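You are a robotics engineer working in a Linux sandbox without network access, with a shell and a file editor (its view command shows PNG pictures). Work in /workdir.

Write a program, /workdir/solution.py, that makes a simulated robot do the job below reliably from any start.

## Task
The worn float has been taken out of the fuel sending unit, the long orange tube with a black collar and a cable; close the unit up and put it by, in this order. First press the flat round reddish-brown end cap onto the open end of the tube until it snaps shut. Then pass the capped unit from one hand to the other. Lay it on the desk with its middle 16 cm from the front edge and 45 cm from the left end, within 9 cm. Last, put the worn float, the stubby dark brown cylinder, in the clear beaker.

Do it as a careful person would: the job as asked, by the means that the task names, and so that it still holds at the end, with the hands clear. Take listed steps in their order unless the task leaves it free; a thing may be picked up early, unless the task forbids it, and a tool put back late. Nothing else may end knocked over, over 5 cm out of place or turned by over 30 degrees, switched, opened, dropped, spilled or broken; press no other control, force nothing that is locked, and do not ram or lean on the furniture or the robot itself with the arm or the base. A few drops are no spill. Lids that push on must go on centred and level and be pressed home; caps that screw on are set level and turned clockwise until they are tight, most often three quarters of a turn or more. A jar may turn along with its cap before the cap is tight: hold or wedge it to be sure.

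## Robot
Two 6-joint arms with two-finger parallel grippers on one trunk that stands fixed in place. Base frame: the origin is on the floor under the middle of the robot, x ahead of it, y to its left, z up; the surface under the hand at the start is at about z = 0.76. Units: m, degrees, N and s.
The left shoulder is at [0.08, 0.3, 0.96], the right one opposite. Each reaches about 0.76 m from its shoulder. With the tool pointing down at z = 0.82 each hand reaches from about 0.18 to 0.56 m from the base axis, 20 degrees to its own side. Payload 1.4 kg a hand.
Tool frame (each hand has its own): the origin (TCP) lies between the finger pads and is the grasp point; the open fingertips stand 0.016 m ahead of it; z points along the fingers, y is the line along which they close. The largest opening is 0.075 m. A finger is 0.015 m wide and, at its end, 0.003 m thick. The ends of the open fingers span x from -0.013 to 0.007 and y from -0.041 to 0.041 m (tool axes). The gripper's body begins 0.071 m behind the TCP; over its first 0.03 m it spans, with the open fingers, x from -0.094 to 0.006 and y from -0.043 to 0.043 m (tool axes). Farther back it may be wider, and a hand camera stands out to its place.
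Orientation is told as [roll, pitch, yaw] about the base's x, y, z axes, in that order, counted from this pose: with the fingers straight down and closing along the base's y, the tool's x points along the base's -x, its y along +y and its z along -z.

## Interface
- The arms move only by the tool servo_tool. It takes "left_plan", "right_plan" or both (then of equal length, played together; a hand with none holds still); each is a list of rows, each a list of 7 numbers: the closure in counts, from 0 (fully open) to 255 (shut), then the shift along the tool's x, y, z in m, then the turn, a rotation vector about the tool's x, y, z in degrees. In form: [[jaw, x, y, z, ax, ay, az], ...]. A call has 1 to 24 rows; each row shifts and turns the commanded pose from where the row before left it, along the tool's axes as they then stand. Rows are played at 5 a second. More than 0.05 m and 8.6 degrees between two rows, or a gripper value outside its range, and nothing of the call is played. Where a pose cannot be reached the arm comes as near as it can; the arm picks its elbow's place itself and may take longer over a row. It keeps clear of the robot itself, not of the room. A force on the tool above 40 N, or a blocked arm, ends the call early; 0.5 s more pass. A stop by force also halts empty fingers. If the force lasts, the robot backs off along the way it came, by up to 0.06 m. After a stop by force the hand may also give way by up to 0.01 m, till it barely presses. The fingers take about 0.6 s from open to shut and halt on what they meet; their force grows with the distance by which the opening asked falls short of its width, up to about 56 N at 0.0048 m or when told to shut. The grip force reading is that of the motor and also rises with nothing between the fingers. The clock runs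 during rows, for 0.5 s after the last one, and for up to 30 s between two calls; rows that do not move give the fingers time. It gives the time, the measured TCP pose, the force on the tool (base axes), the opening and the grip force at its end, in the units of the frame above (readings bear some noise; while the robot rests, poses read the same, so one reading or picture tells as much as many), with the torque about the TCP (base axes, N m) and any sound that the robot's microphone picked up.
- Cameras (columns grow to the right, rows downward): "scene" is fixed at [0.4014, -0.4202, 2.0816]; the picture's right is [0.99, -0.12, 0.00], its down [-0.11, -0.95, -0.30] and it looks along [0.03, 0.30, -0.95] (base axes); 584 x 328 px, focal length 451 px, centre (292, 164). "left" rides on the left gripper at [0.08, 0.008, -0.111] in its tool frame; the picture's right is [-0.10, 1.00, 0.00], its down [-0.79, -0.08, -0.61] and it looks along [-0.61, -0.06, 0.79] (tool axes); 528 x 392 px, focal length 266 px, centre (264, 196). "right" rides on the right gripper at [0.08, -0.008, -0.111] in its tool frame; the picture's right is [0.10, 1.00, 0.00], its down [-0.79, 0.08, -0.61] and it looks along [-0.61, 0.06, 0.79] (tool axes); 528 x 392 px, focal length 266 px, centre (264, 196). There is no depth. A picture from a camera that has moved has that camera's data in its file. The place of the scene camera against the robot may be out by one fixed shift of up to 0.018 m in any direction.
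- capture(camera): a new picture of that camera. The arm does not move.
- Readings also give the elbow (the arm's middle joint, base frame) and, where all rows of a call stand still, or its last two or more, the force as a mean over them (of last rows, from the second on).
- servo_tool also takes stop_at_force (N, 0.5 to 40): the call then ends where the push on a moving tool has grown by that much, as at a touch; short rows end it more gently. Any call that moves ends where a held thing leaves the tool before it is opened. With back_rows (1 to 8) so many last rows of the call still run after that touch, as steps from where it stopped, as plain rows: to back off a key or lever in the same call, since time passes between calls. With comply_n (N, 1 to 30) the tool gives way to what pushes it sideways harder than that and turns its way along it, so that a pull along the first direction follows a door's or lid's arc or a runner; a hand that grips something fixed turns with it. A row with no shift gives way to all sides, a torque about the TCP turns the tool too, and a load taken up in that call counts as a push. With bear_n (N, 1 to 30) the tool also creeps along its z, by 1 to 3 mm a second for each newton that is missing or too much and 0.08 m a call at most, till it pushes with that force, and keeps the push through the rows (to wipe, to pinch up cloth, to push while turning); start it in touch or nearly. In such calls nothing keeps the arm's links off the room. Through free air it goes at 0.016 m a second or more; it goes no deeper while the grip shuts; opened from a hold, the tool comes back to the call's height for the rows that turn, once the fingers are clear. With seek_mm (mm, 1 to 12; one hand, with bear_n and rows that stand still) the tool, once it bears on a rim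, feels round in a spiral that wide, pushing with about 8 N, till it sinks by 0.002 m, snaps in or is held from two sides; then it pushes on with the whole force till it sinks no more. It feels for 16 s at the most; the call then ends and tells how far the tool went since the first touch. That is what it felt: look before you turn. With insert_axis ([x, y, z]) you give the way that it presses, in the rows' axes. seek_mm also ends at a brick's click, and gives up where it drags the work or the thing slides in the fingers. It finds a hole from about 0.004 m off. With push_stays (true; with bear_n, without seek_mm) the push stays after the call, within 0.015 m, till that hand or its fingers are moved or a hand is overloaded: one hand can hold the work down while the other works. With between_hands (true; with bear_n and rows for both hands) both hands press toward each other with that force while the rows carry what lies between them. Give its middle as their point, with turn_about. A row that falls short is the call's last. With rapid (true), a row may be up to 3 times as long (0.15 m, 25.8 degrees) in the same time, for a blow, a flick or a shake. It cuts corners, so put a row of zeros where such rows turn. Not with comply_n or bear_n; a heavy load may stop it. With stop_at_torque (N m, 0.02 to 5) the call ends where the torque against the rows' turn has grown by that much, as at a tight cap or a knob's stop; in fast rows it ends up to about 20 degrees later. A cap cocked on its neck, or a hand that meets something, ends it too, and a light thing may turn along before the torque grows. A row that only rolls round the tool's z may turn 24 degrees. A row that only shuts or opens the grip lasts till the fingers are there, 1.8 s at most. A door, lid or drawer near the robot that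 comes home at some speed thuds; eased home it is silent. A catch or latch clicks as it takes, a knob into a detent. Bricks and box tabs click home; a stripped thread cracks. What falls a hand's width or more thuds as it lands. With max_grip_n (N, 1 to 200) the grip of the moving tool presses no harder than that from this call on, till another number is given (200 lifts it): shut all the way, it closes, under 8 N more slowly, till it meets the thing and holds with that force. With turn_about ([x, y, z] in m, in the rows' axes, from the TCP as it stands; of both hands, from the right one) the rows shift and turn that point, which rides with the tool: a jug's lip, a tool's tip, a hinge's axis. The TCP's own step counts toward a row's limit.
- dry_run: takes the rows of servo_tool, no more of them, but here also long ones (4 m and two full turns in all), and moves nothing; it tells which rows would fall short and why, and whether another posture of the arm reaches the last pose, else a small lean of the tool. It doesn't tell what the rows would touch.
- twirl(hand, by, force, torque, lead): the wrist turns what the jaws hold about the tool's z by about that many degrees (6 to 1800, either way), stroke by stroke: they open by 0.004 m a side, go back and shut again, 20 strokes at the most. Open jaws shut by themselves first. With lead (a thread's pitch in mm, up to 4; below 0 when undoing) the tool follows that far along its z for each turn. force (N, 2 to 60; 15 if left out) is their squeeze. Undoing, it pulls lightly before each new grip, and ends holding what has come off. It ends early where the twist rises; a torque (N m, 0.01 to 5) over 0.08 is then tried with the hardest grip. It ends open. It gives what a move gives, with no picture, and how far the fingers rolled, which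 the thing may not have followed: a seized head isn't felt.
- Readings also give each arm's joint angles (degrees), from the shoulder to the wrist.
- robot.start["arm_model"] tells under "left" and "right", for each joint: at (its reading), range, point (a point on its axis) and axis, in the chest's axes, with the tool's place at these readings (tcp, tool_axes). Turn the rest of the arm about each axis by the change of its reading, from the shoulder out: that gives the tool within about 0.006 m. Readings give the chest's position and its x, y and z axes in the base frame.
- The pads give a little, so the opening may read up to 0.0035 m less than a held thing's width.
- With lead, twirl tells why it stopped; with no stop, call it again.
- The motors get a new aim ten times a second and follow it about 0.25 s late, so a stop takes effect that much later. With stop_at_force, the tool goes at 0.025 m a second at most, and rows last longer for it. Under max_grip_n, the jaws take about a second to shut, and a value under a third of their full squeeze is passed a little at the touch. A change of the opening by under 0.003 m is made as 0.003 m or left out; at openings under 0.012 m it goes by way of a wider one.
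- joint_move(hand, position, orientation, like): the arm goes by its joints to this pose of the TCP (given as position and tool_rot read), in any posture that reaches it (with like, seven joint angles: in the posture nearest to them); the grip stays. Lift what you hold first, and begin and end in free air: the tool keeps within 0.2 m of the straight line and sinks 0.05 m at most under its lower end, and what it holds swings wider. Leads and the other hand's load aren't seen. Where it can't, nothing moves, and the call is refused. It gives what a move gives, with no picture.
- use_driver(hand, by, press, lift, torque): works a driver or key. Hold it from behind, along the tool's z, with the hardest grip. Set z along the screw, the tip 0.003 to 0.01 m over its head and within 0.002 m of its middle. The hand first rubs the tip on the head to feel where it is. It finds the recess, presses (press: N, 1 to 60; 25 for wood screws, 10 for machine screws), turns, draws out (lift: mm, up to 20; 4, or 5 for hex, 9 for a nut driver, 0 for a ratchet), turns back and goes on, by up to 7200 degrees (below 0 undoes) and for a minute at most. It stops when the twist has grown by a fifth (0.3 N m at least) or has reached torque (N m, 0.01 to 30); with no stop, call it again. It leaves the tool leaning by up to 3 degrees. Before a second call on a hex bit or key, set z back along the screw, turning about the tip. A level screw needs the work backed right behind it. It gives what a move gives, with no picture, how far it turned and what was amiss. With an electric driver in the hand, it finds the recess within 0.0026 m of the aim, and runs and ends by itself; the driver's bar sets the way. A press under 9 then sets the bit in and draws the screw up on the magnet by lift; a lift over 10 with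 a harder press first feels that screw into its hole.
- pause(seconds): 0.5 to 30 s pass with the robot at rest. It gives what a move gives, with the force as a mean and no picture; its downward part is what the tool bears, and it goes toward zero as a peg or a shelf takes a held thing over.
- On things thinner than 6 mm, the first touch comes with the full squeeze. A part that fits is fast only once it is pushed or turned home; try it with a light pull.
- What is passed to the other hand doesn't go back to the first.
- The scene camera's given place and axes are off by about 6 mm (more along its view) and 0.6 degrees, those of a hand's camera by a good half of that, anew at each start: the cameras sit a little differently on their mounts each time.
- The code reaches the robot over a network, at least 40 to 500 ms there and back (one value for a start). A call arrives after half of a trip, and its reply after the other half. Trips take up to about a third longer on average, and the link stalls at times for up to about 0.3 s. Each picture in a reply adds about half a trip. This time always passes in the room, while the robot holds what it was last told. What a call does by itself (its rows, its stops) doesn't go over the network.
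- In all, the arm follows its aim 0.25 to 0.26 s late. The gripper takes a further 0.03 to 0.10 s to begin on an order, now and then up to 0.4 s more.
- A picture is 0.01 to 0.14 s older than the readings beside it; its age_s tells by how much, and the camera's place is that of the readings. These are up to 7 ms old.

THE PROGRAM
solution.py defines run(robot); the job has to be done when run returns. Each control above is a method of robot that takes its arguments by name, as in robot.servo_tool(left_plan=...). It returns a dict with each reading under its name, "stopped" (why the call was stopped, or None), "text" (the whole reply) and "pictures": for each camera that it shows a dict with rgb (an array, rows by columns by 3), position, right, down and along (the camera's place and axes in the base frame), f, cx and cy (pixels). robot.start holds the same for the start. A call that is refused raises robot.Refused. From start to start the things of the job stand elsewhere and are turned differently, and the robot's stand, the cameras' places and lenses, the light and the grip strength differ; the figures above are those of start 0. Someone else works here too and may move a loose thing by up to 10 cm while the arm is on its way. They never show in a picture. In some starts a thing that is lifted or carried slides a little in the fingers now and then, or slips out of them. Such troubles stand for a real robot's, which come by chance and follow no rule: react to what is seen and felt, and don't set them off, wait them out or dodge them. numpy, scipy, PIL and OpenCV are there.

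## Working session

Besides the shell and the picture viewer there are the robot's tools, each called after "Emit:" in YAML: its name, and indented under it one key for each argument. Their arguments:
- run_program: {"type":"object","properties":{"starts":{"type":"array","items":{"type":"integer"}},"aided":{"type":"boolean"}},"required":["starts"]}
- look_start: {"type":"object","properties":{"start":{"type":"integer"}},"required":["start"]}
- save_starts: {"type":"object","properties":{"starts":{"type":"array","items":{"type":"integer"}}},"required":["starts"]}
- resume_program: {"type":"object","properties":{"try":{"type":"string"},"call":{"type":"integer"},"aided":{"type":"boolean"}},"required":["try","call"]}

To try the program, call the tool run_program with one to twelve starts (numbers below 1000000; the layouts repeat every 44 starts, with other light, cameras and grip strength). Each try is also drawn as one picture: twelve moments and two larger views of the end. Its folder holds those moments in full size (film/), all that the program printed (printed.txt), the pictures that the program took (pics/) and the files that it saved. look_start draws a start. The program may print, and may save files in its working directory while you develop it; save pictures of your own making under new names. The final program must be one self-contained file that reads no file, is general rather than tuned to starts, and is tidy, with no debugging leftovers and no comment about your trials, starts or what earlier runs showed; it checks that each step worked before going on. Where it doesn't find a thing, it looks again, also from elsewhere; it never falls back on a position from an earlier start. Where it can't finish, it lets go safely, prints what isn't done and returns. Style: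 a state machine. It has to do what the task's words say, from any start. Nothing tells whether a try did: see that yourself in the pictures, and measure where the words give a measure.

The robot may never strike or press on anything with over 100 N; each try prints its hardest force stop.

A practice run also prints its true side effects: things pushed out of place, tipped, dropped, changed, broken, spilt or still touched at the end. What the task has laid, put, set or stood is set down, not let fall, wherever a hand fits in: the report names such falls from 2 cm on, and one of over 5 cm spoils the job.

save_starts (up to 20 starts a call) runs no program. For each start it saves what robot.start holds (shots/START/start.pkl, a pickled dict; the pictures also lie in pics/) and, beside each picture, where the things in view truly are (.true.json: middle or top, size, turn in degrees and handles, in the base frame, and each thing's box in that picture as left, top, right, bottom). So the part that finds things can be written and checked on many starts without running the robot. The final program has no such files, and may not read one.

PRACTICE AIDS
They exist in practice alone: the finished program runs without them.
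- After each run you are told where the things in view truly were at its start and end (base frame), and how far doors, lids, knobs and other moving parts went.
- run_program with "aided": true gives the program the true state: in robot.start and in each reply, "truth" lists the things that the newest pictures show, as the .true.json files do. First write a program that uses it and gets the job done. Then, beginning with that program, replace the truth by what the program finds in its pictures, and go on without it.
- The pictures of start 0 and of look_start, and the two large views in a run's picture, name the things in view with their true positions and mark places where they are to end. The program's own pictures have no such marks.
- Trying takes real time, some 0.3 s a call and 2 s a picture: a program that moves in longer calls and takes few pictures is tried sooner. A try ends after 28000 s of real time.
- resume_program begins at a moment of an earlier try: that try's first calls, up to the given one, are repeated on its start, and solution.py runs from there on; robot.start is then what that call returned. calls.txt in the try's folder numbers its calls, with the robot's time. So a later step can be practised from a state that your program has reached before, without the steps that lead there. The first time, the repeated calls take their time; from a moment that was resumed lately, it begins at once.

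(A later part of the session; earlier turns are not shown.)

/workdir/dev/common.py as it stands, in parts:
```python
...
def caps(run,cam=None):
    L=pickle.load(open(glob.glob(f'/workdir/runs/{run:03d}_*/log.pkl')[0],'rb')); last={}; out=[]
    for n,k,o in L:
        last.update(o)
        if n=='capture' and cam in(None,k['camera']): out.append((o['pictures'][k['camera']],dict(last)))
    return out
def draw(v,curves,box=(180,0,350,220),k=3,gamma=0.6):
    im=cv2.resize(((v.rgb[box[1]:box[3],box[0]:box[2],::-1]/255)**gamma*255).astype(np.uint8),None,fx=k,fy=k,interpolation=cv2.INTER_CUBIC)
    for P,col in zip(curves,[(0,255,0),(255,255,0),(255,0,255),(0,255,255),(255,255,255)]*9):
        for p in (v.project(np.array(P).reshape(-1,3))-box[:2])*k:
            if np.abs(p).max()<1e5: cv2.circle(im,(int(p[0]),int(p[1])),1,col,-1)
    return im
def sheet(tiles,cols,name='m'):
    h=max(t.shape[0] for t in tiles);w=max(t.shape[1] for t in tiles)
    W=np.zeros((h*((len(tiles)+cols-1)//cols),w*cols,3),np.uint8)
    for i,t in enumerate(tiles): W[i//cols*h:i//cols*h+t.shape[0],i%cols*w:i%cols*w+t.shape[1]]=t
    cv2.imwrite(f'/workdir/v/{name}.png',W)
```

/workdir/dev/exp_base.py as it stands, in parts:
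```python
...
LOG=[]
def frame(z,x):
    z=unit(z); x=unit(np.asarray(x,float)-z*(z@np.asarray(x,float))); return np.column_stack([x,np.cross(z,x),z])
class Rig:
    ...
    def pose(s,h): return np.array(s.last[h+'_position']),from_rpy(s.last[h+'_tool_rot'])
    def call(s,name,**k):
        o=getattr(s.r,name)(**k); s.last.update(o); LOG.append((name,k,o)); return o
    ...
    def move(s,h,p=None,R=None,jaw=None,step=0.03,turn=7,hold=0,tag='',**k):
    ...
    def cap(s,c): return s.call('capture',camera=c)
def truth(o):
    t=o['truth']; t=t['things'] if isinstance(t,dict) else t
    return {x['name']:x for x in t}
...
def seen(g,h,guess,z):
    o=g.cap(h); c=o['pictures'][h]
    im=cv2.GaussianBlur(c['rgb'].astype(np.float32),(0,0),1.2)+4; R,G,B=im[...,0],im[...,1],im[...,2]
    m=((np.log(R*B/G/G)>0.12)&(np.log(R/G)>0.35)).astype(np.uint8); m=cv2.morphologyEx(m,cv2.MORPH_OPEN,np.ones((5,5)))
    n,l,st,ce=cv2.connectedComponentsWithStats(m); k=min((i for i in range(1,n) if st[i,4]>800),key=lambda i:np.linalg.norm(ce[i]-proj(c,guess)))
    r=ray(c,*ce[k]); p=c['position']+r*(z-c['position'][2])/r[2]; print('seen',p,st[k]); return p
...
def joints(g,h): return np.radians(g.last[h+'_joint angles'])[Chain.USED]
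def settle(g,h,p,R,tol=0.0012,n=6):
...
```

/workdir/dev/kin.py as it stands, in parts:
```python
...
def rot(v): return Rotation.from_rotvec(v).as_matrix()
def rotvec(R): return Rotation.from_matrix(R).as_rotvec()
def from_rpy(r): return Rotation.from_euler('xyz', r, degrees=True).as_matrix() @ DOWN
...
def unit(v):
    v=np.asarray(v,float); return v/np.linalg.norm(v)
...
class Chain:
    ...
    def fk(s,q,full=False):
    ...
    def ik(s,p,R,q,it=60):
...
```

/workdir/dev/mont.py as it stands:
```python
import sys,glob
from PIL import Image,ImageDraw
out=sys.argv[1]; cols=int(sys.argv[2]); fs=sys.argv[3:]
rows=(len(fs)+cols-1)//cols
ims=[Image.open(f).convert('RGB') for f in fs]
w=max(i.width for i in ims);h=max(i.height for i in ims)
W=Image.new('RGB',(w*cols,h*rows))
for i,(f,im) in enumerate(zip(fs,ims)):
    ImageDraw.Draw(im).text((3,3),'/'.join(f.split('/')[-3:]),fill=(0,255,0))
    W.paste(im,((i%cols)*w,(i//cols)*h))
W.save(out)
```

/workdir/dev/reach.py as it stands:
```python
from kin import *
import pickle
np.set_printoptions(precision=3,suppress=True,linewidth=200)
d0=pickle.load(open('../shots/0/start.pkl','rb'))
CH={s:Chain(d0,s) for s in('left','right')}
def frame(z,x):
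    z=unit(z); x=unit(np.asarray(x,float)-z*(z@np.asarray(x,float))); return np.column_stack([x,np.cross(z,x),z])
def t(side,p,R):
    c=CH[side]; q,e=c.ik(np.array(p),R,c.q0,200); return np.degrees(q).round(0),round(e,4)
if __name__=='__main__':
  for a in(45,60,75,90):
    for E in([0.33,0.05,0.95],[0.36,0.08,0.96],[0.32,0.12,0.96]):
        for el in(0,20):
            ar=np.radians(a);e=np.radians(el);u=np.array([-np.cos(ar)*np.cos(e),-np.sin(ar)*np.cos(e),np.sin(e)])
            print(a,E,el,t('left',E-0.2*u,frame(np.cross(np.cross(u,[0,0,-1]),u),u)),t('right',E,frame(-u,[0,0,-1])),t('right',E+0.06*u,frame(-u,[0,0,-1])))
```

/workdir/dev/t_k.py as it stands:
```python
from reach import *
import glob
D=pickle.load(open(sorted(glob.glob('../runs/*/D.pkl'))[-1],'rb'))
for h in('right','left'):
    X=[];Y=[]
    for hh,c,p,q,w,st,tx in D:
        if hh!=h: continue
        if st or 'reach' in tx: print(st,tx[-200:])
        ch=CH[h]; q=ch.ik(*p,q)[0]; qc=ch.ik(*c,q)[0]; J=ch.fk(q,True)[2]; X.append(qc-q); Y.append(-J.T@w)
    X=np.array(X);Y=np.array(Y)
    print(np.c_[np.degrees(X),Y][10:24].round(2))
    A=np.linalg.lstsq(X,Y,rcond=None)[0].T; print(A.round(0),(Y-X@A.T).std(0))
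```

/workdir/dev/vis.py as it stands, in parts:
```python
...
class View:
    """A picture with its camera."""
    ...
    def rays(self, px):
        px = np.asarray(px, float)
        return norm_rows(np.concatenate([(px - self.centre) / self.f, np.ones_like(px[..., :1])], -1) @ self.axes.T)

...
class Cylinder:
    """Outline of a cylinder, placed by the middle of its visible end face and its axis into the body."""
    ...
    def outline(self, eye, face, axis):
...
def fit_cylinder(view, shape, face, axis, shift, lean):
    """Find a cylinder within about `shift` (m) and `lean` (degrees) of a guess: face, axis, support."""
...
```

```bash
cd /workdir/dev && python t_k.py
```

```text
[[ -0.44   3.47   1.95  -6.79   1.06  -0.85  -0.13   5.46   3.05  -0.38   0.17  -0.11]
 [  0.27   4.3    2.56  -4.62   0.26   0.67   0.45   6.56   3.44  -0.49  -0.21   0.13]
 [ -0.18   5.25   1.39  -4.77   2.31   0.36  -0.54   6.28   2.22  -1.43   0.23   0.11]
 [ -0.41   5.23   1.28  -6.58   2.36  -1.11  -0.8    6.15   1.69  -1.95   0.41  -0.11]
 [  0.88   4.88   2.39  -9.5   -2.54   2.23   0.85   7.77   3.96  -0.95  -0.54   0.34]
 [  0.18   5.32   0.88 -11.06  -3.37   2.27   0.24   6.17   0.79  -2.83  -0.37   0.33]
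 [  0.27   6.32   2.2   -9.64  -3.4    0.38   0.87   8.66   3.98  -1.22  -0.58   0.11]
 [ -1.26   6.     2.1  -11.94   4.01   0.27  -1.5    7.49   1.92  -2.66   0.77   0.03]
 [  1.61   6.49   3.51  -7.12  -4.15   1.13   2.     9.39   4.03  -1.28  -0.86   0.22]
 [  0.61   6.06   1.51 -12.97  -2.62   0.54   0.78   7.69   1.61  -2.91  -0.4    0.12]
 [  0.74   5.29   2.46 -11.8   -2.74   2.43   0.87   7.92   3.31  -1.56  -0.42   0.3 ]
 [ -1.06   5.33   2.23 -10.98   3.87  -0.96  -1.42   7.78   3.03  -1.58   1.01  -0.27]
 [ -0.67   4.81   1.71  -7.27   3.79  -0.8   -0.82   5.69   1.47  -1.94   0.66  -0.11]
 [  1.42   4.56   2.78  -4.64  -1.8    1.68   1.84   7.01   4.19  -0.23  -0.78   0.29]]
[[ 49.   2.   5.   2.  -7.  -4.]
 [ 17.  33.  71. -10.   2.  -5.]
 [  8. -18. 103.  -4.   2.  -4.]
 [  1. -33.  53.   3.   1.  -3.]
 [-17.  -2.   0.  -1.   6.  -2.]
 [  3.   2.  -3.   1.   0.   7.]] [0.183 0.389 0.64  0.374 0.103 0.042]
[[  0.2    3.55   1.56  -5.61   4.05   0.75   0.17   5.14   2.33  -0.6    0.39   0.11]
 [  0.66   4.34   0.84  -6.75   1.91   1.65   0.47   4.75   0.65  -1.97   0.24   0.33]
 [  0.31   4.3    1.33  -7.58   0.33   0.19   0.45   4.98   0.96  -1.98   0.16   0.19]
 [  1.22   4.9    2.55 -10.97  -3.08   1.39   2.01   7.76   3.22  -1.39  -0.18   0.17]
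 [  0.35   4.61   0.88 -10.13   3.5    0.35   0.07   5.24   0.68  -2.48   0.49   0.23]
 [  0.09   5.66   1.83  -4.53   5.22  -0.2    0.57   7.19   3.55  -0.44   0.77  -0.04]
 [  2.59   6.72   1.69 -11.51   1.17   1.95   3.47   9.1    2.77  -1.98  -0.17   0.39]
 [  0.85   6.46   2.66  -5.36   2.67   0.62   1.45   8.4    3.14  -1.41   0.35   0.17]
 [  0.03   6.21   2.13  -5.31   4.7   -1.09   0.15   7.32   3.07  -1.41   0.91  -0.07]
 [ -0.13   4.57   3.21  -9.37   7.18   0.45  -0.35   7.76   3.77  -0.84   1.09  -0.04]
 [  0.9    5.19   2.3  -12.06   0.63   1.75   1.21   7.48   2.9   -1.44   0.34   0.17]
 [  0.2    4.71   1.44  -8.01   1.87   1.3    0.08   6.05   1.69  -2.02   0.16   0.36]
 [  0.59   5.22   1.9   -7.14   1.39   1.17   1.19   7.48   3.48  -0.71   0.23   0.05]
 [  0.11   4.62   0.38  -7.88   1.68   0.39   0.34   4.68   0.57  -2.14   0.31   0.16]]
[[ 73.   6.   6.   2.  -5.  -6.]
 [ 22.  44.  64.  -4.   1.   5.]
 [ 19.   3.  85.   5.   0.   3.]
 [ 19. -20.  43.   9.   1.   2.]
 [-15.   1.   5.  -0.   5.  -2.]
 [  1.   3.  -7.  -0.   0.   6.]] [0.188 0.378 0.715 0.444 0.107 0.071]
```

```bash
cd /workdir && cat >> dev/exp_base.py <<'EOF'
STIFF=np.array([80,80,80,10,10,10.])
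def replay(g):
    import glob
    for f in sorted(glob.glob('/workdir/runs/*/log.pkl'))[::-1]:
        L=pickle.load(open(f,'rb')); cmd=dict(L[0][1] or {h:(np.array(L[0][2][h+'_position']),from_rpy(L[0][2][h+'_tool_rot'])) for h in('left','right')})
        for n,k,o in L[1:]:
            for h in cmd:
                for r in k.get(h+'_plan',[]): cmd[h]=(cmd[h][0]+cmd[h][1]@r[1:4],cmd[h][1]@rot(np.radians(r[4:])))
            if o.get('clock')==g.last['clock'] and 'left_position' in o and np.allclose(o['left_position'],g.last['left_position'],atol=1e-3):
                g.cmd=cmd; LOG[0]=('start',dict(cmd),LOG[0][2]); print('cmd from',f); return
    print('no cmd')
def both(g,goal,n,hold=1):
    k={}
    for h,(p,R) in goal.items():
        c,C=g.cmd[h]; w=rotvec(C.T@R)
        k[h+'_plan']=[[g.jaw[h],*map(float,(C@rot(w*i/n)).T@(p-c)/n),*map(float,np.degrees(w/n))] for i in range(n)]+[[g.jaw[h],0,0,0,0,0,0]]*hold; g.cmd[h]=(p,R)
    return g.call('servo_tool',**k)
def notes(o): return [l for l in o['text'].splitlines() if not l.startswith(('left_','right_','chest','clock','left joints','right joints'))]
def force(g,h):
    ch=g.ch[h]; q=ch.ik(*g.pose(h),joints(g,h))[0]; qc=ch.ik(*g.cmd[h],q)[0]
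    return np.linalg.solve(ch.fk(q,True)[2].T,STIFF*(qc-q))
def say(g):
    T=truth(g.cap('scene'))
    print('TRUE',*[(T[n]['centre'],T[n].get('tilt')) for n in('fuel sending unit','sender end cap','sender connector') if n in T])
    return T
def turn_to(a,b):
    w=np.cross(a,b); return rot(unit(w)*np.arctan2(np.linalg.norm(w),a@b))
def direction(az,el):
    ar=np.radians(az);e=np.radians(el); return np.array([-np.cos(ar)*np.cos(e),-np.sin(ar)*np.cos(e),np.sin(e)])
CAP=Cylinder(0.0202,0.0098,0.21,rings=[(0.0039,0.0008,12)],side_points=3)
TUBE=Cylinder(0.0223,0.10,rings=[(0.0185,0,36)],far_end=False,side_points=30)
EOF
sed -n 18,24p runs/012_start0/calls.txt
cd dev && cat > t_mate3.py <<'EOF'
from reach import *
K=np.array([80,80,80,10,10,10.])
def ld(h,p,R,F):
    c=CH[h]; q,e=c.ik(p,R,c.q0,200)
    if e>1e-3: return 'x'
    J=c.fk(q,True)[2]; d=J[:3].T@F/K
    return f"{np.degrees(q).round().astype(int)}{np.degrees(d).round().astype(int)}{np.linalg.norm(c.fk(q+d)[0]-p):.2f}"
for el in (33,):
 for az in (55,70,85):
  for G in ([.44,.2],[.46,.12]):
    ar=np.radians(az);e=np.radians(el);u=np.array([-np.cos(ar)*np.cos(e),-np.sin(ar)*np.cos(e),np.sin(e)]); G=np.array(G+[.9]); E=G+0.14*u
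    R=frame(-u,[0,0,-1])@rot([0,-np.radians(20),0])
    print(el,az,G,'R',ld('right',E,R,-25*u))
    for roll in (0,20):
      for lean in (0,15):
        L=rot(u*np.radians(roll))@frame(np.cross(np.cross(u,[0,0,-1]),u),u)@rot([0,-np.radians(lean),0]); print('    ',roll,lean,ld('left',G,L,25*u))
EOF
python t_mate3.py
```

```text
18 19.9 s servo_tool
19 20.3 s capture
20 22.0 s servo_tool
21 23.5 s servo_tool
22 24.4 s servo_tool
23 24.6 s capture
24 26.0 s servo_tool
33 55 [0.44 0.2  0.9 ] R [ 51  13 126 -35  86  -1][0 5 1 6 0 0]0.07
     0 0 x
     0 15 [ 3 42 70 77 75 57][  6  -3   0  19 -21   0]0.13
     20 0 [-5 36 89 59 52 55][  6  -3   1  17 -19   0]0.11
     20 15 [-1 26 98 49 65 64][  6  -3   0  14 -22   0]0.12
33 55 [0.46 0.12 0.9 ] R [ 39   4 136 -37  75  -4][1 5 1 6 0 0]0.06
     0 0 x
     0 15 [13 50 57 81 73 67][  6  -4  -1  13 -23   0]0.14
     20 0 [ 6 38 85 52 52 69][  6  -3   0  11 -22   0]0.12
     20 15 [11 31 91 46 67 76][  6  -4  -1   8 -24   0]0.13
33 70 [0.44 0.2  0.9 ] R [ 41  17 120 -32  61  -7][3 5 1 6 0 0]0.07
     0 0 [-3 43 77 75 60 64][  6  -3   0  14 -21   0]0.12
     0 15 [ 2 36 81 69 73 71][  6  -3  -1  11 -23   0]0.12
     20 0 [ -5  26 105  42  52  73][  6  -3   0   9 -23   0]0.11
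     20 15 [  0  19 108  39  68  81][  6  -3  -1   5 -24   0]0.12
33 70 [0.46 0.12 0.9 ] R [ 28  11 127 -31  50 -11][3 5 1 5 0 0]0.07
     0 0 [ 8 46 70 72 58 75][  7  -4  -1   8 -23   0]0.13
     0 15 [12 42 71 70 72 82][  7  -4  -2   5 -24   0]0.13
     20 0 [  7  28 102  34  55  88][  7  -4  -2   1 -24   0]0.13
     20 15 [ 12  24 102  36  71  93][  7  -4  -2  -2 -25   0]0.14
33 85 [0.44 0.2  0.9 ] R [ 33  25 106 -21  40 -16][5 5 2 5 1 0]0.09
     0 0 [-4 33 92 61 57 79][  6  -3  -1   6 -23   0]0.12
     0 15 [ 1 29 91 61 72 86][  6  -3  -2   2 -25   0]0.12
     20 0 [ -5  17 119  26  56  92][  6  -3  -2  -1 -24   0]0.12
     20 15 [  1  13 117  31  73  98][  6  -3  -3  -4 -24   0]0.13
33 85 [0.46 0.12 0.9 ] R [ 22  21 110 -14  30 -24][5 5 2 4 1 0]0.08
     0 0 [ 7 36 87 55 57 93][  6  -4  -3  -2 -24   0]0.13
     0 15 [12 34 83 60 72 97][  6  -4  -3  -4 -24   0]0.14
     20 0 [  9  20 115  19  61 106][  6  -4  -3  -9 -23   0]0.14
     20 15 [ 14  18 110  29  77 110][  6  -4  -4 -12 -23   0]0.16
```

```bash
cd /workdir && cat > dev/e9.py <<'EOF'
def main(robot):
    g=Rig(robot); replay(g); show=g.show; g.show=lambda *a,**k:None
    u=direction(60,33); G=np.array([.44,.17,.92]); E=G+0.14*u
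    R=frame(-u,[0,0,-1])@rot([0,-np.radians(21),0]); L=rot(u*np.radians(15))@frame(np.cross(np.cross(u,[0,0,-1]),u),u)@rot([0,-np.radians(10),0])
    g.move('right',[0.36,-0.08,1.02],frame([0.2,1,-0.1],[0,0,-1]))
    a=np.radians(-191); ax=np.array([np.cos(a),np.sin(a),-0.05]); P=np.array([.51,.187,.794])+0.05*ax
    L0=frame(np.cross(np.cross(ax,[0,0,-1]),ax),ax)@rot([0,-np.radians(10),0])
    g.move('left',[0.43,0.2,0.89],L0)
    settle(g,'left',P+[0,0,0.05],L0,n=2); g.cap('right')
    settle(g,'left',P+[0,0,-0.009],L0,n=3)
    g.move('left',jaw=255); g.cap('right'); say(g)
    g.move('left',[0.44,0.2,0.90],hold=5); g.cap('right'); say(g)
    g.call('pause',seconds=5); say(g)
    g.move('left',G+[0,0,0.02],L); g.cap('left'); g.cap('right'); say(g)
EOF
cat dev/kin.py dev/vis.py dev/exp_base.py dev/e9.py > solution.py
```

```text
(no output)
```

Emit:
resume_program:
  try: "012_start0"
  call: 18
  aided: true

```text
start 0: the program ran to its end; ended at 45 s after 20 calls; force stops 0; side effects: sender is still touched; sender/cap is still touched; picture: runs/014_start0/film.png
truly, at the start (base frame, m): fuel sending unit middle [0.51, 0.187, 0.794], turned -166.0 degrees; desk front top [0.438, -0.315, 0.76], turned -97.0 degrees; old sender float middle [0.344, -0.159, 0.775], turned 79.0 degrees; lab beaker middle [0.477, -0.319, 0.807], turned -64.0 degrees; sender connector middle [0.409, 0.159, 0.767], turned 60.0 degrees; connector latch middle [0.391, 0.151, 0.767], turned to -0.0 degrees (shut 0.0, open 14.0); sender end cap middle [0.467, -0.067, 0.765], turned -97.0 degrees; sender cable middle [0.561, 0.098, 0.782]; fuse holder cap middle [0.682, -0.315, 0.821], turned -97.0 degrees; tester switch middle [0.686, -0.275, 0.814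], turned to -10.0 degrees (shut -10.0, open 10.0); fuel gauge tester middle [0.716, -0.267, 0.795], turned -97.0 degrees; fuse dish middle [0.689, -0.41, 0.77], turned -97.0 degrees; smoked five amp fuse middle [0.686, -0.432, 0.767], turned -97.0 degrees; test probe middle [0.631, -0.074, 0.768], turned 101.0 degrees; test probe middle [0.656, -0.085, 0.768], turned 97.0 degrees; tester battery middle [0.764, -0.227, 0.796], turned -97.0 degrees
truly, at the end (base frame, m): fuel sending unit middle [0.47, 0.202, 0.907], turned 74.0 degrees; desk front top [0.438, -0.315, 0.76], turned -97.0 degrees; old sender float middle [0.344, -0.159, 0.775], turned 79.0 degrees; lab beaker middle [0.547, -0.339, 0.807], turned -67.0 degrees; sender end cap middle [0.359, -0.063, 1.035], turned -27.0 degrees; sender cable middle [0.561, 0.18, 0.821]; sender connector middle [0.444, 0.056, 0.808], turned 126.0 degrees; test probe middle [0.631, -0.074, 0.768], turned 101.0 degrees; test probe middle [0.656, -0.085, 0.768], turned 97.0 degrees; black lead plug middle [0.732, -0.045, 0.797], turned -77.0 degrees; red lead plug middle [0.746, -0.079, 0.797], turned -77.0 degrees; multimeter dial middle [0.785, -0.048, 0.801], turned to 0.0 degrees (shut 0.0, open 135.0); test lead middle [0.789, -0.035, 0.764]; tester switch middle [0.686, -0.275, 0.814], turned to -10.0 degrees (shut -10.0, open 10.0); multimeter middle [0.799, -0.044, 0.78], turned -77.0 degrees
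truly, parts that move: connector latch turns from 0 (shut) to 14 (open) degrees: -0 at the start, -0 to -0 on the way, -0 at the end; tester switch turns from -10 (shut) to 10 (open) degrees: -10 at the start, -10 to -10 on the way, -10 at the end; multimeter dial turns from 0 (shut) to 135 (open) degrees: 0 at the start, 0 to 0 on the way, 0 at the end
cmd from /workdir/runs/012_start0/log.pkl
settle left 2.2 1.2 [-0.2 -0.3 -0.3]
settle left 2.1 2.5 1.1 [ 0.3 -0.2  0.1]
TRUE ([0.511, 0.186, 0.794], 93) ([0.359, -0.063, 1.035], 63) ([0.409, 0.159, 0.767], 90)
TRUE ([0.475, 0.195, 0.872], 62) ([0.359, -0.063, 1.035], 63) ([0.346, 0.154, 0.764], 84)
TRUE ([0.475, 0.195, 0.872], 62) ([0.359, -0.063, 1.035], 63) ([0.346, 0.154, 0.764], 84)
TRUE ([0.47, 0.202, 0.907], 45) ([0.359, -0.063, 1.035], 63) ([0.443, 0.057, 0.81], 84)
```

```bash
cd /workdir && R=$(ls -d runs/* | tail -1); ls $R/pics/*.png | grep -v scene | tail -5 | xargs python dev/mont.py v/m.png 3; tail -5 $R/calls.txt
```

```text
34 40.5 s capture
35 43.7 s servo_tool
36 44.0 s capture
37 44.3 s capture
38 44.6 s capture
```

View /workdir/v/m.png

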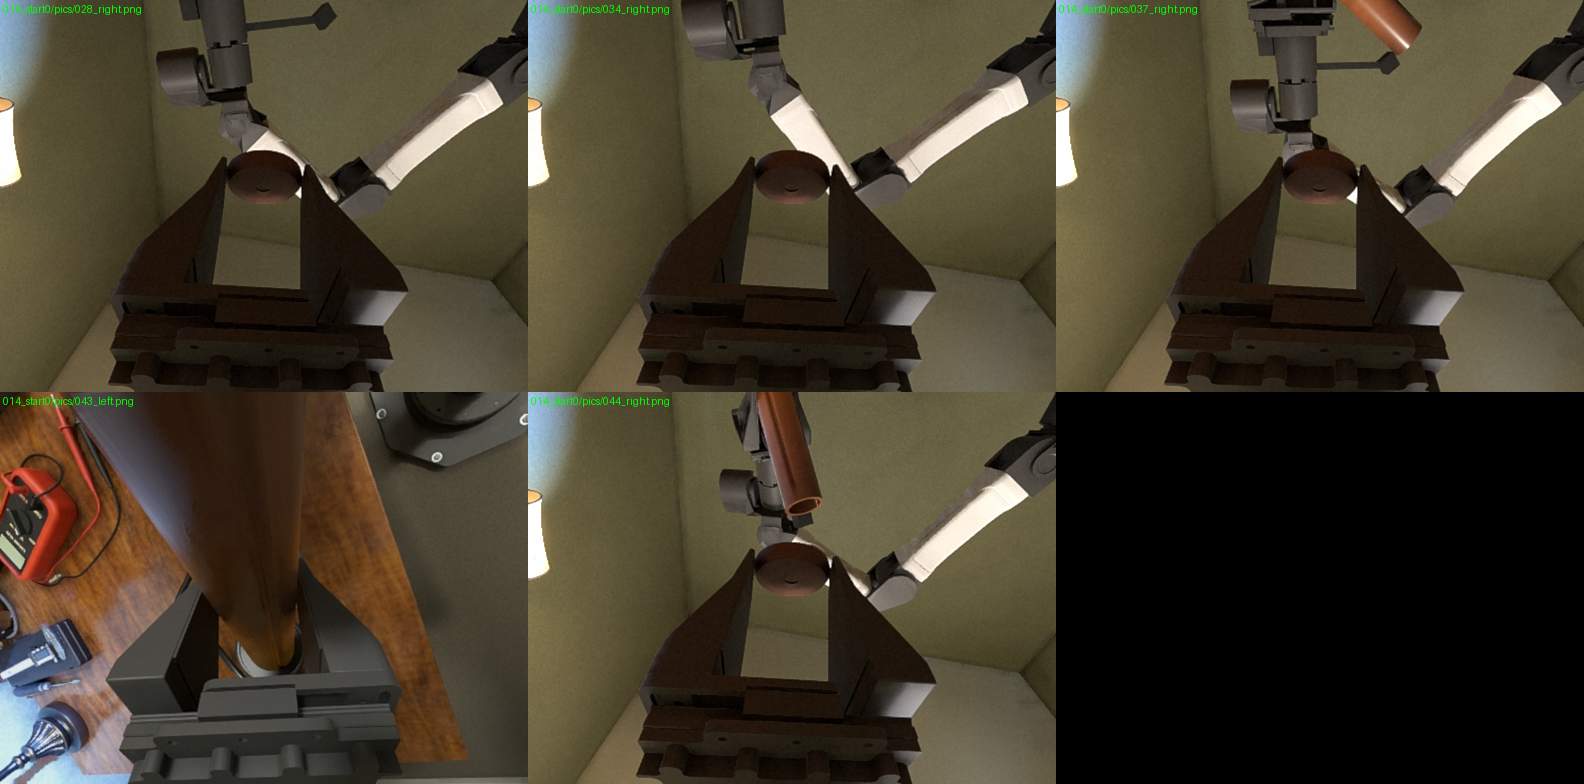

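```bash
cd /workdir && cat > dev/e10.py <<'EOF'
def main(robot):
    g=Rig(robot); replay(g); show=g.show; g.show=lambda *a,**k:None
    u=direction(60,33); G=np.array([.44,.17,.90]); E=G+0.14*u
    R=frame(-u,[0,0,-1])@rot([0,-np.radians(21),0]); L=rot(u*np.radians(10))@frame(np.cross(np.cross(u,[0,0,-1]),u),u)@rot([0,-np.radians(10),0])
    settle(g,'left',G,L,n=2); say(g); g.cap('left')
    for d in(0.07,0.045):
        settle(g,'right',E+d*u,R,n=2); g.cap('right')
    g.move('right')
EOF
cat dev/kin.py dev/vis.py dev/exp_base.py dev/e10.py > solution.py
```

```text
(no output)
```

Emit:
resume_program:
  try: "014_start0"
  call: 35
  aided: true

```text
start 0: the program ran to its end; ended at 52 s after 11 calls; force stops 0; side effects: sender is still touched; sender/cap is still touched; picture: runs/015_start0/film.png
truly, at the start (base frame, m): fuel sending unit middle [0.51, 0.187, 0.794], turned -166.0 degrees; desk front top [0.438, -0.315, 0.76], turned -97.0 degrees; old sender float middle [0.344, -0.159, 0.775], turned 79.0 degrees; lab beaker middle [0.477, -0.319, 0.807], turned -64.0 degrees; sender connector middle [0.409, 0.159, 0.767], turned 60.0 degrees; connector latch middle [0.391, 0.151, 0.767], turned to -0.0 degrees (shut 0.0, open 14.0); sender end cap middle [0.467, -0.067, 0.765], turned -97.0 degrees; sender cable middle [0.561, 0.098, 0.782]; fuse holder cap middle [0.682, -0.315, 0.821], turned -97.0 degrees; tester switch middle [0.686, -0.275, 0.814], turned to -10.0 degrees (shut -10.0, open 10.0); fuel gauge tester middle [0.716, -0.267, 0.795], turned -97.0 degrees; fuse dish middle [0.689, -0.41, 0.77], turned -97.0 degrees; smoked five amp fuse middle [0.686, -0.432, 0.767], turned -97.0 degrees; test probe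 middle [0.631, -0.074, 0.768], turned 101.0 degrees; test probe middle [0.656, -0.085, 0.768], turned 97.0 degrees; tester battery middle [0.764, -0.227, 0.796], turned -97.0 degrees
truly, at the end (base frame, m): fuel sending unit middle [0.468, 0.211, 0.878], turned 72.0 degrees; desk front top [0.438, -0.315, 0.76], turned -97.0 degrees; old sender float middle [0.344, -0.159, 0.775], turned 79.0 degrees; lab beaker middle [0.547, -0.339, 0.807], turned -67.0 degrees; sender end cap middle [0.363, 0.052, 1.009], turned -48.0 degrees; sender cable middle [0.564, 0.209, 0.797]; sender connector middle [0.461, 0.072, 0.77], turned 135.0 degrees; test probe middle [0.631, -0.074, 0.768], turned 101.0 degrees; test probe middle [0.656, -0.085, 0.768], turned 97.0 degrees; multimeter dial middle [0.785, -0.048, 0.801], turned to 0.0 degrees (shut 0.0, open 135.0); test lead middle [0.789, -0.035, 0.764]; multimeter middle [0.799, -0.044, 0.78], turned -77.0 degrees; test lead middle [0.809, -0.039, 0.766]
truly, parts that move: connector latch turns from 0 (shut) to 14 (open) degrees: -0 at the start, -0 to -0 on the way, -0 at the end; tester switch turns from -10 (shut) to 10 (open) degrees: -10 at the start, -10 to -10 on the way, -10 at the end; fuel gauge needle turns from 0 (shut) to 100 (open) degrees: -0 at the start, -0 to -0 on the way, -0 at the end; multimeter dial turns from 0 (shut) to 135 (open) degrees: 0 at the start, 0 to 0 on the way, 0 at the end
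cmd from /workdir/runs/014_start0/log.pkl
settle left 3.0 4.8 [ 0.6 -1.1 -0.2]
TRUE ([0.468, 0.211, 0.878], 57) ([0.359, -0.063, 1.035], 63) ([0.461, 0.072, 0.77], 81)
settle right 3.4 4.5 [-0.4  0.4 -0. ]
settle right 5.4 3.1 [-0.2  0.4  0.1]
```

```bash
cd /workdir && R=$(ls -d runs/* | tail -1); ls $R/pics/*.png | tail -4 | xargs python dev/mont.py v/m.png 2; tail -2 $R/calls.txt
```

```text
45 51.1 s capture
46 52.0 s servo_tool
```

View /workdir/v/m.png

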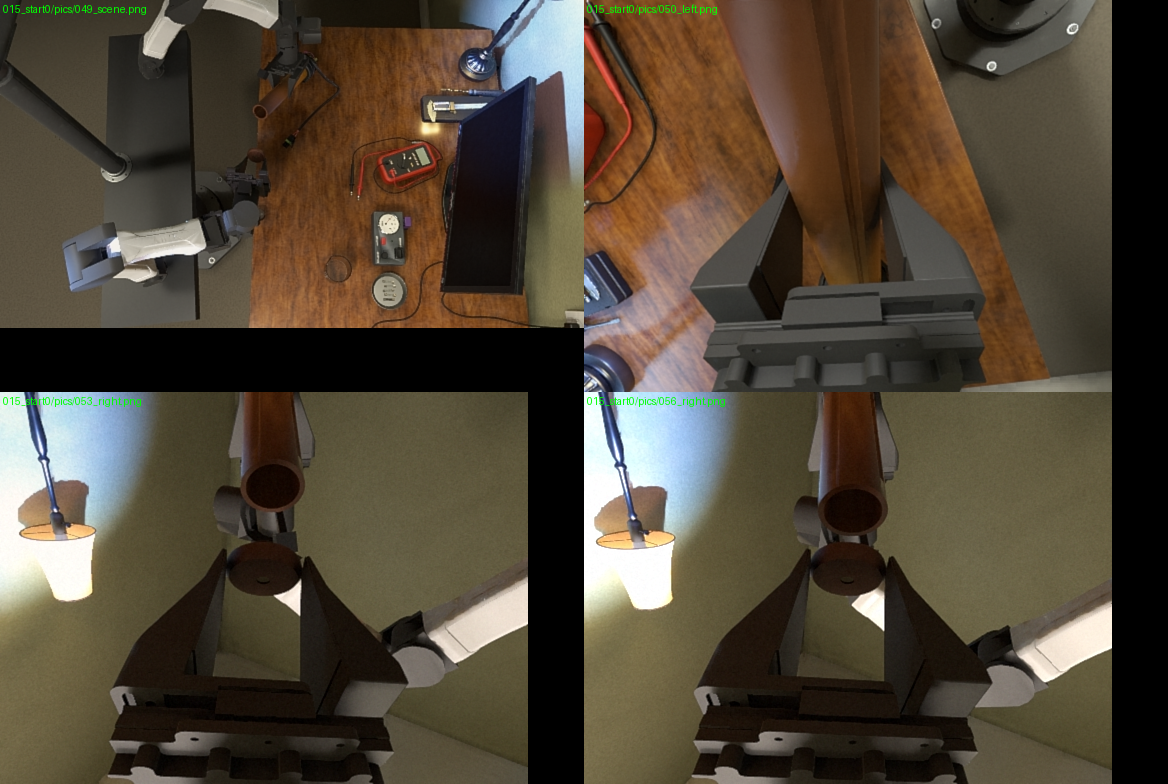

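```bash
cd /workdir && cat > dev/e11.py <<'EOF'
def main(robot):
    g=Rig(robot); replay(g); show=g.show; g.show=lambda *a,**k:None
    v=View(g.cap('right')['pictures']['right']); r=v.rays([268,116])
    ct,at=np.array([-.002,0,.008]),unit([.36,.0,.93]); e,ea=v.origin+r*0.174/(r@v.axes[:,2]),-direction(60,33)
    def look(k=1):
        nonlocal ct,at,e,ea
        v=View(g.cap('right')['pictures']['right']); p,R=g.pose('right')
        c,ca,s=fit_cylinder(v,CAP,p+R@ct,R@at,0.001*k,1*k); e,ea,s2=fit_cylinder(v,TUBE,e,ea,0.002*k,2*k)
        ct,at=R.T@(c-p),R.T@ca; F=frame(ca,R[:,0]); rim=c+ca*0.0098
        print('LOOK',(ct*1e3).round(1),np.degrees(np.arcsin(at[:2])).round(1),round(s,2),'off',(F.T@(e-rim)*1e3).round(1),np.degrees(F.T@ea)[:2].round(1),round(s2,2))
        return p,R,rim,ca
    for gap in(0.02,0.008,0.003):
        p,R,rim,ca=look(2.5 if gap>0.01 else 1); Q=turn_to(ca,ea)
        settle(g,'right',e-ea*gap-Q@(rim-p),Q@R,tol=0.001,n=8)
    p,R,rim,ca=look()
    base={h:g.ch[h].ik(*g.cmd[h],joints(g,h))[0] for h in g.cmd}; ref={h:g.pose(h) for h in g.cmd}
    give={h:g.ch[h].fk(joints(g,h),True)[2][:3].T@ea*s/STIFF for h,s in(('left',-1),('right',1))}
    for F in(3,6,9,12,15,18,21,24):
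        o=both(g,{h:g.ch[h].fk(base[h]+give[h]*(F-(3 if h=='left' else 0))) for h in g.cmd},4,2)
        Fr=frame(ea,[0,0,-1])
        print(F,notes(o),*[f"{h[0]} d{(Fr.T@(g.pose(h)[0]-ref[h][0])*1e3).round()} f{(Fr.T@force(g,h)[:3]).round(1)}" for h in g.cmd]); g.cap('right')
        if 'heard' in o['text'] or o['stopped']: break
    say(g)
EOF
cat dev/kin.py dev/vis.py dev/exp_base.py dev/e11.py > solution.py
```

```text
(no output)
```

Emit:
resume_program:
  try: "015_start0"
  call: 46
  aided: true

```text
start 0: the program ran to its end; ended at 82 s after 31 calls; force stops 0; side effects: sender is still touched; sender/cap is still touched; picture: runs/016_start0/film.png
truly, at the start (base frame, m): fuel sending unit middle [0.51, 0.187, 0.794], turned -166.0 degrees; desk front top [0.438, -0.315, 0.76], turned -97.0 degrees; old sender float middle [0.344, -0.159, 0.775], turned 79.0 degrees; lab beaker middle [0.477, -0.319, 0.807], turned -64.0 degrees; sender connector middle [0.409, 0.159, 0.767], turned 60.0 degrees; connector latch middle [0.391, 0.151, 0.767], turned to -0.0 degrees (shut 0.0, open 14.0); sender end cap middle [0.467, -0.067, 0.765], turned -97.0 degrees; sender cable middle [0.561, 0.098, 0.782]; fuse holder cap middle [0.682, -0.315, 0.821], turned -97.0 degrees; tester switch middle [0.686, -0.275, 0.814], turned to -10.0 degrees (shut -10.0, open 10.0); fuel gauge tester middle [0.716, -0.267, 0.795], turned -97.0 degrees; fuse dish middle [0.689, -0.41, 0.77], turned -97.0 degrees; smoked five amp fuse middle [0.686, -0.432, 0.767], turned -97.0 degrees; test probe middle [0.631, -0.074, 0.768], turned 101.0 degrees; test probe middle [0.656, -0.085, 0.768], turned 97.0 degrees; tester battery middle [0.764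, -0.227, 0.796], turned -97.0 degrees
truly, at the end (base frame, m): fuel sending unit middle [0.472, 0.22, 0.875], turned 73.0 degrees; desk front top [0.438, -0.315, 0.76], turned -97.0 degrees; old sender float middle [0.344, -0.159, 0.775], turned 79.0 degrees; lab beaker middle [0.547, -0.339, 0.807], turned -67.0 degrees; sender end cap middle [0.38, 0.085, 0.985], turned -50.0 degrees; sender connector middle [0.468, 0.083, 0.77], turned 136.0 degrees; sender cable middle [0.568, 0.222, 0.796]; test probe middle [0.631, -0.074, 0.768], turned 101.0 degrees; test probe middle [0.656, -0.085, 0.768], turned 97.0 degrees; multimeter dial middle [0.785, -0.048, 0.801], turned to 0.0 degrees (shut 0.0, open 135.0); test lead middle [0.789, -0.035, 0.764]; multimeter middle [0.799, -0.044, 0.78], turned -77.0 degrees; test lead middle [0.809, -0.039, 0.766]
truly, parts that move: connector latch turns from 0 (shut) to 14 (open) degrees: -0 at the start, -0 to -0 on the way, -0 at the end; tester switch turns from -10 (shut) to 10 (open) degrees: -10 at the start, -10 to -10 on the way, -10 at the end; multimeter dial turns from 0 (shut) to 135 (open) degrees: 0 at the start, 0 to 0 on the way, 0 at the end
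cmd from /workdir/runs/015_start0/log.pkl
LOOK [-10.1  -0.   14.2] [22.8 -0.1] 0.86 off [-3.8  4.2 48.1] [-5.5 -1.6] 0.7
settle right 3.0 0.6 [ 0.1 -0.1 -0.1]
LOOK [-9.9 -0.2 14.3] [22.4 -0. ] 0.96 off [-1.1 -0.  17. ] [ 2.5 -1. ] 0.63
settle right 2.5 0.9 [ 0.1 -0.   0. ]
LOOK [-10.3   0.2  14.1] [22.5  0.3] 0.83 off [ 0.9 -0.7  9.2] [1.2 0.5] 0.48
settle right 2.1 1.8 1.6 1.1 1.0 [ 0.2 -0.3 -0. ]
LOOK [-10.4   0.3  14.3] [22.5  0.5] 0.89 off [ 1.  -1.2  8.5] [-2.  -0.4] 0.54
3 [] l d[-0. -0.  1.] f[ 0.7 -1.4 -0.1] r d[1. 1. 1.] f[-2.7 -1.2  6.7]
6 [] l d[1. 0. 1.] f[ 0.1 -1.9 -3.1] r d[2. 1. 2.] f[-2.4 -1.2  8.8]
9 [] l d[1. 0. 0.] f[ 0.  -1.8 -5.9] r d[2. 1. 2.] f[-2.2 -1.2 11.6]
12 [] l d[ 1.  0. -1.] f[ 0.1 -1.7 -8.8] r d[2. 1. 3.] f[-2.1 -0.8 14.1]
15 [] l d[ 1.  0. -1.] f[  1.4   0.5 -12.6] r d[3. 1. 3.] f[-1.7 -0.8 16.7]
18 [] l d[ 1.  0. -2.] f[  1.    0.1 -15.2] r d[3. 1. 3.] f[-1.7 -0.8 19.9]
21 [] l d[ 1.  0. -3.] f[  0.4  -0.9 -17.5] r d[3. 1. 3.] f[-1.9 -0.8 22.7]
24 [] l d[ 1.  1. -4.] f[  0.6  -0.7 -20.7] r d[3. 1. 3.] f[-1.8 -0.7 25.1]
TRUE ([0.472, 0.22, 0.875], 58) ([0.38, 0.085, 0.985], 58) ([0.468, 0.083, 0.77], 82)
```

```bash
cd /workdir && R=$(ls -d runs/* | tail -1); cat > dev/crop.py <<'EOF'
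import sys,cv2,numpy as np
out,cols,x0,y0,x1,y1,k=sys.argv[1],*map(int,sys.argv[2:7]),float(sys.argv[7])
T=[]
for f in sys.argv[8:]:
    im=cv2.imread(f)[y0:y1,x0:x1]; im=cv2.resize(((im/255)**0.65*255).astype(np.uint8),None,fx=k,fy=k,interpolation=cv2.INTER_CUBIC)
    cv2.putText(im,f.split('/')[-3][-8:]+'/'+f.split('/')[-1][:5],(2,12),0,0.4,(0,255,0)); T.append(im)
h=max(t.shape[0] for t in T);w=max(t.shape[1] for t in T);W=np.zeros((h*((len(T)+cols-1)//cols),w*cols,3),np.uint8)
for i,t in enumerate(T): W[i//cols*h:i//cols*h+t.shape[0],i%cols*w:i%cols*w+t.shape[1]]=t
cv2.imwrite(out,W)
EOF
ls $R/pics/*right.png | tail -12 | xargs python dev/crop.py v/m.png 6 200 60 330 220 2; tail -2 $R/calls.txt
```

```text
76 81.1 s capture
77 81.4 s capture
```

View /workdir/v/m.png

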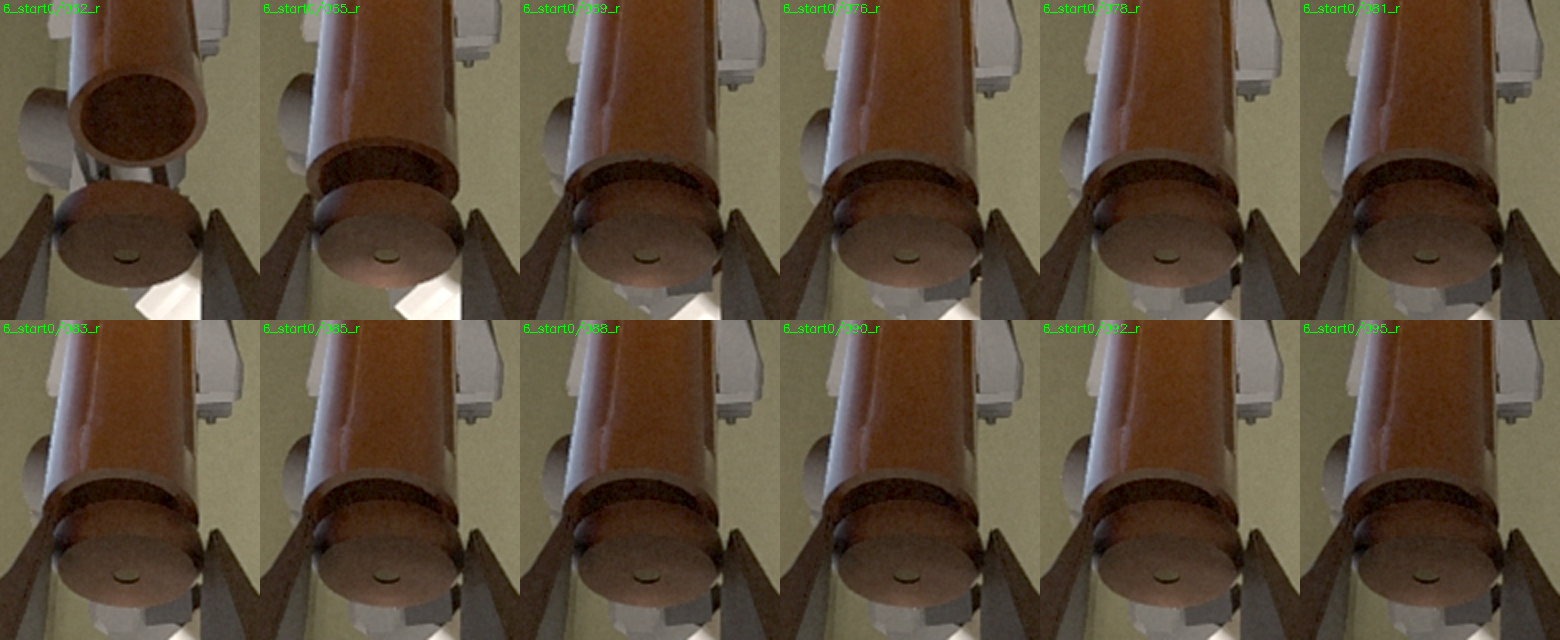

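```bash
cd /workdir && python - <<'EOF'
import pickle
L=pickle.load(open('runs/016_start0/log.pkl','rb'))
for n,k,o in L:
    if n=='servo_tool': print(o['clock'],o['left_position'],o['left_contact_force'],o['right_position'],o['right_contact_force'],o['right_grip_width'],o['right_tool_rot'])
print(L[-3][2]['text'])
EOF
R=runs/016_start0; python dev/crop.py v/m.png 3 200 100 330 220 4 $R/pics/095_right.png $(ls runs/009_start0/pics/*right.png | tail -5 | head -2)
```

```text
54.1 [0.444, 0.1715, 0.8998] [2.1, 0.4, 0.0] [0.3684, 0.0581, 0.978] [1.4, -0.2, 3.3] 0.0429 [-3.0, -82.5, 61.7]
55.0 [0.444, 0.1714, 0.8998] [2.1, 0.2, 0.9] [0.3687, 0.0592, 0.9813] [-1.1, -1.4, -2.4] 0.0429 [-5.3, -83.2, 63.9]
56.5 [0.445, 0.1732, 0.899] [-3.2, -0.4, 1.4] [0.373, 0.0656, 0.977] [-3.4, -5.0, 1.0] 0.0429 [-6.4, -80.5, 63.8]
57.5 [0.4449, 0.1731, 0.8991] [0.8, 0.9, 2.4] [0.3732, 0.0662, 0.9786] [0.7, -0.3, -1.5] 0.0429 [-6.9, -80.7, 64.6]
59.0 [0.4465, 0.1761, 0.8978] [0.9, 0.3, 0.6] [0.3751, 0.0692, 0.9766] [-3.8, -4.5, -0.3] 0.0429 [-6.3, -79.8, 64.1]
60.0 [0.4465, 0.1762, 0.8977] [0.4, 1.0, 0.0] [0.3761, 0.0684, 0.9763] [-4.4, -3.3, 1.7] 0.0429 [-5.8, -79.8, 63.7]
60.9 [0.4466, 0.1765, 0.8975] [0.6, 1.1, 0.0] [0.3754, 0.0688, 0.9758] [-4.3, -4.8, 2.0] 0.0429 [-5.8, -79.8, 63.7]
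61.8 [0.4465, 0.177, 0.897] [-0.2, 2.0, -1.0] [0.3759, 0.0688, 0.9751] [-3.8, -3.2, 1.2] 0.0429 [-5.5, -79.8, 63.7]
62.7 [0.4466, 0.1771, 0.897] [0.1, 0.8, -0.1] [0.3759, 0.069, 0.9752] [-3.7, -3.6, 0.2] 0.0429 [-5.4, -79.8, 63.5]
65.2 [0.4472, 0.1778, 0.8965] [0.5, 2.2, 0.0] [0.3757, 0.0701, 0.9738] [-3.7, -4.9, 0.0] 0.0429 [-4.6, -79.4, 62.7]
67.6 [0.4465, 0.1776, 0.8959] [-1.0, 2.8, -2.0] [0.3759, 0.07, 0.9723] [-5.4, -4.9, 4.1] 0.0429 [-4.4, -79.1, 62.4]
69.9 [0.4461, 0.1768, 0.8961] [-0.1, 4.7, -3.3] [0.3758, 0.07, 0.9719] [-5.8, -7.3, 3.1] 0.0429 [-4.4, -79.0, 62.4]
72.1 [0.4459, 0.1764, 0.8964] [4.9, 6.0, -4.0] [0.376, 0.0701, 0.9718] [-5.6, -6.9, 5.8] 0.0429 [-4.7, -79.0, 62.8]
74.3 [0.4455, 0.1758, 0.8968] [5.2, 10.2, -4.9] [0.376, 0.0702, 0.9715] [-7.2, -10.1, 6.7] 0.0429 [-4.6, -78.9, 62.7]
76.5 [0.445, 0.175, 0.897] [7.2, 11.0, -5.8] [0.3759, 0.07, 0.9711] [-9.3, -12.5, 8.7] 0.0429 [-4.7, -78.8, 62.8]
78.7 [0.4445, 0.1745, 0.8973] [11.5, 12.6, -6.7] [0.3759, 0.07, 0.9708] [-10.7, -14.1, 10.5] 0.0429 [-4.7, -78.8, 62.8]
80.9 [0.444, 0.1741, 0.8976] [7.2, 14.6, -9.2] [0.376, 0.0702, 0.9706] [-11.2, -16.8, 11.2] 0.0429 [-4.9, -78.8, 63.0]
clock: 80.9
left_position: [0.444, 0.1741, 0.8976]
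left_tool_rot: [-9.2, 21.6, 61.8]
left_contact_force: [7.2, 14.6, -9.2]
left_mean force: [6.34, 14.85, -10.24]
left_torque: [0.37, -0.07, -0.06]
left_grip_width: 0.0432
left_finger_force: 53.9
left_joint angles: [3.4, 34.0, 0.0, 86.0, 60.4, 66.7, 66.8]
left_elbow: [0.2271, 0.2899, 1.1789]
right_position: [0.376, 0.0702, 0.9706]
right_tool_rot: [-4.9, -78.8, 63.0]
right_contact_force: [-11.2, -16.8, 11.2]
right_mean force: [-11.76, -16.51, 11.64]
right_torque: [0.21, -0.26, -0.05]
right_grip_width: 0.0429
right_finger_force: 54.6
right_joint angles: [45.7, 10.1, 0.0, 132.8, -41.5, 78.0, -3.4]
right_elbow: [0.1061, -0.2521, 1.22]
left joints allow a turn about the tool's z of: [190.0, -50.0]
right joints allow a turn about the tool's z of: [120.0, -110.0]
chest position: [-0.0, -0.0, 0.9598]
chest axes: [[1.0, 0.0, 0.0001], [0.0, 1.0, 0.0001], [-0.0001, -0.0001, 1.0]]
```

View /workdir/v/m.png

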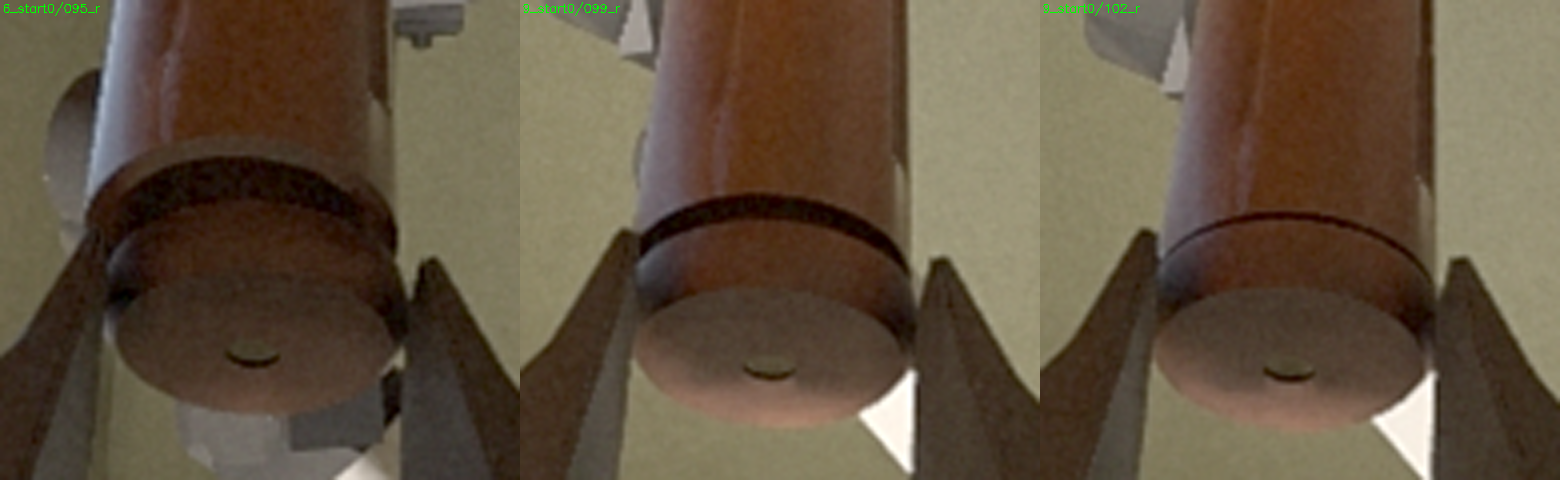

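```bash
cd /workdir/dev && cat > t1.py <<'EOF'
for f in('kin','vis','exp_base','common'): exec(open(f+'.py').read())
C=caps(16,'right'); tiles=[]
v=View(C[0][0]); r=v.rays([268,116]); e0,ea0=v.origin+r*0.174/(r@v.axes[:,2]),-direction(60,33)
for pic,L in C[:4]:
    v=View(pic); p=np.array(L['right_position']); R=from_rpy(L['right_tool_rot'])
    c,ca,s=fit_cylinder(v,CAP,p+R@[-.01,0,.014],R@unit([.38,0,.92]),0.002,2); F=frame(ca,R[:,0])
    for sh in(0.002,0.006):
        e,ea,s2=fit_cylinder(v,TUBE,e0,ea0,sh,3)
        print(e*1e3,(F.T@(e-c-ca*.0098)*1e3),np.degrees(F.T@ea)[:2],round(s,2),round(s2,2))
        tiles.append(draw(v,[CAP.outline(v.origin,c,ca)[0],TUBE.outline(v.origin,e,ea)[0]],(200,30,330,210),3))
sheet(tiles,4)
EOF
python t1.py
```

```text
[385.4  80.1 972.4] [ 7.5  1.5 36.7] [-1.6 -2.5] 0.91 0.86
[393.   90.7 975.3] [-2.3  0.2 45.7] [-2.8  0.6] 0.91 0.56
[385.6  80.7 972.5] [ 7.2  1.6 37.1] [-1.8 -2.6] 0.89 0.86
[390.5  94.4 974.4] [-2.5  4.2 47.7] [-4.8 -1.6] 0.89 0.71
[385.9  82.8 973.7] [ 7.2 -2.   9.8] [ 3.9 -1.1] 0.96 0.69
[389.4  92.4 977.4] [-0.8 -0.1 16.8] [ 2.8 -1. ] 0.96 0.63
[386.6  83.2 972.5] [ 1.8 -0.4 -1.6] [-0.2 -0.4] 0.4 0.65
[386.7  83.5 973.4] [ 1.  -0.4 -1.8] [-3.6  0.4] 0.4 0.51
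```

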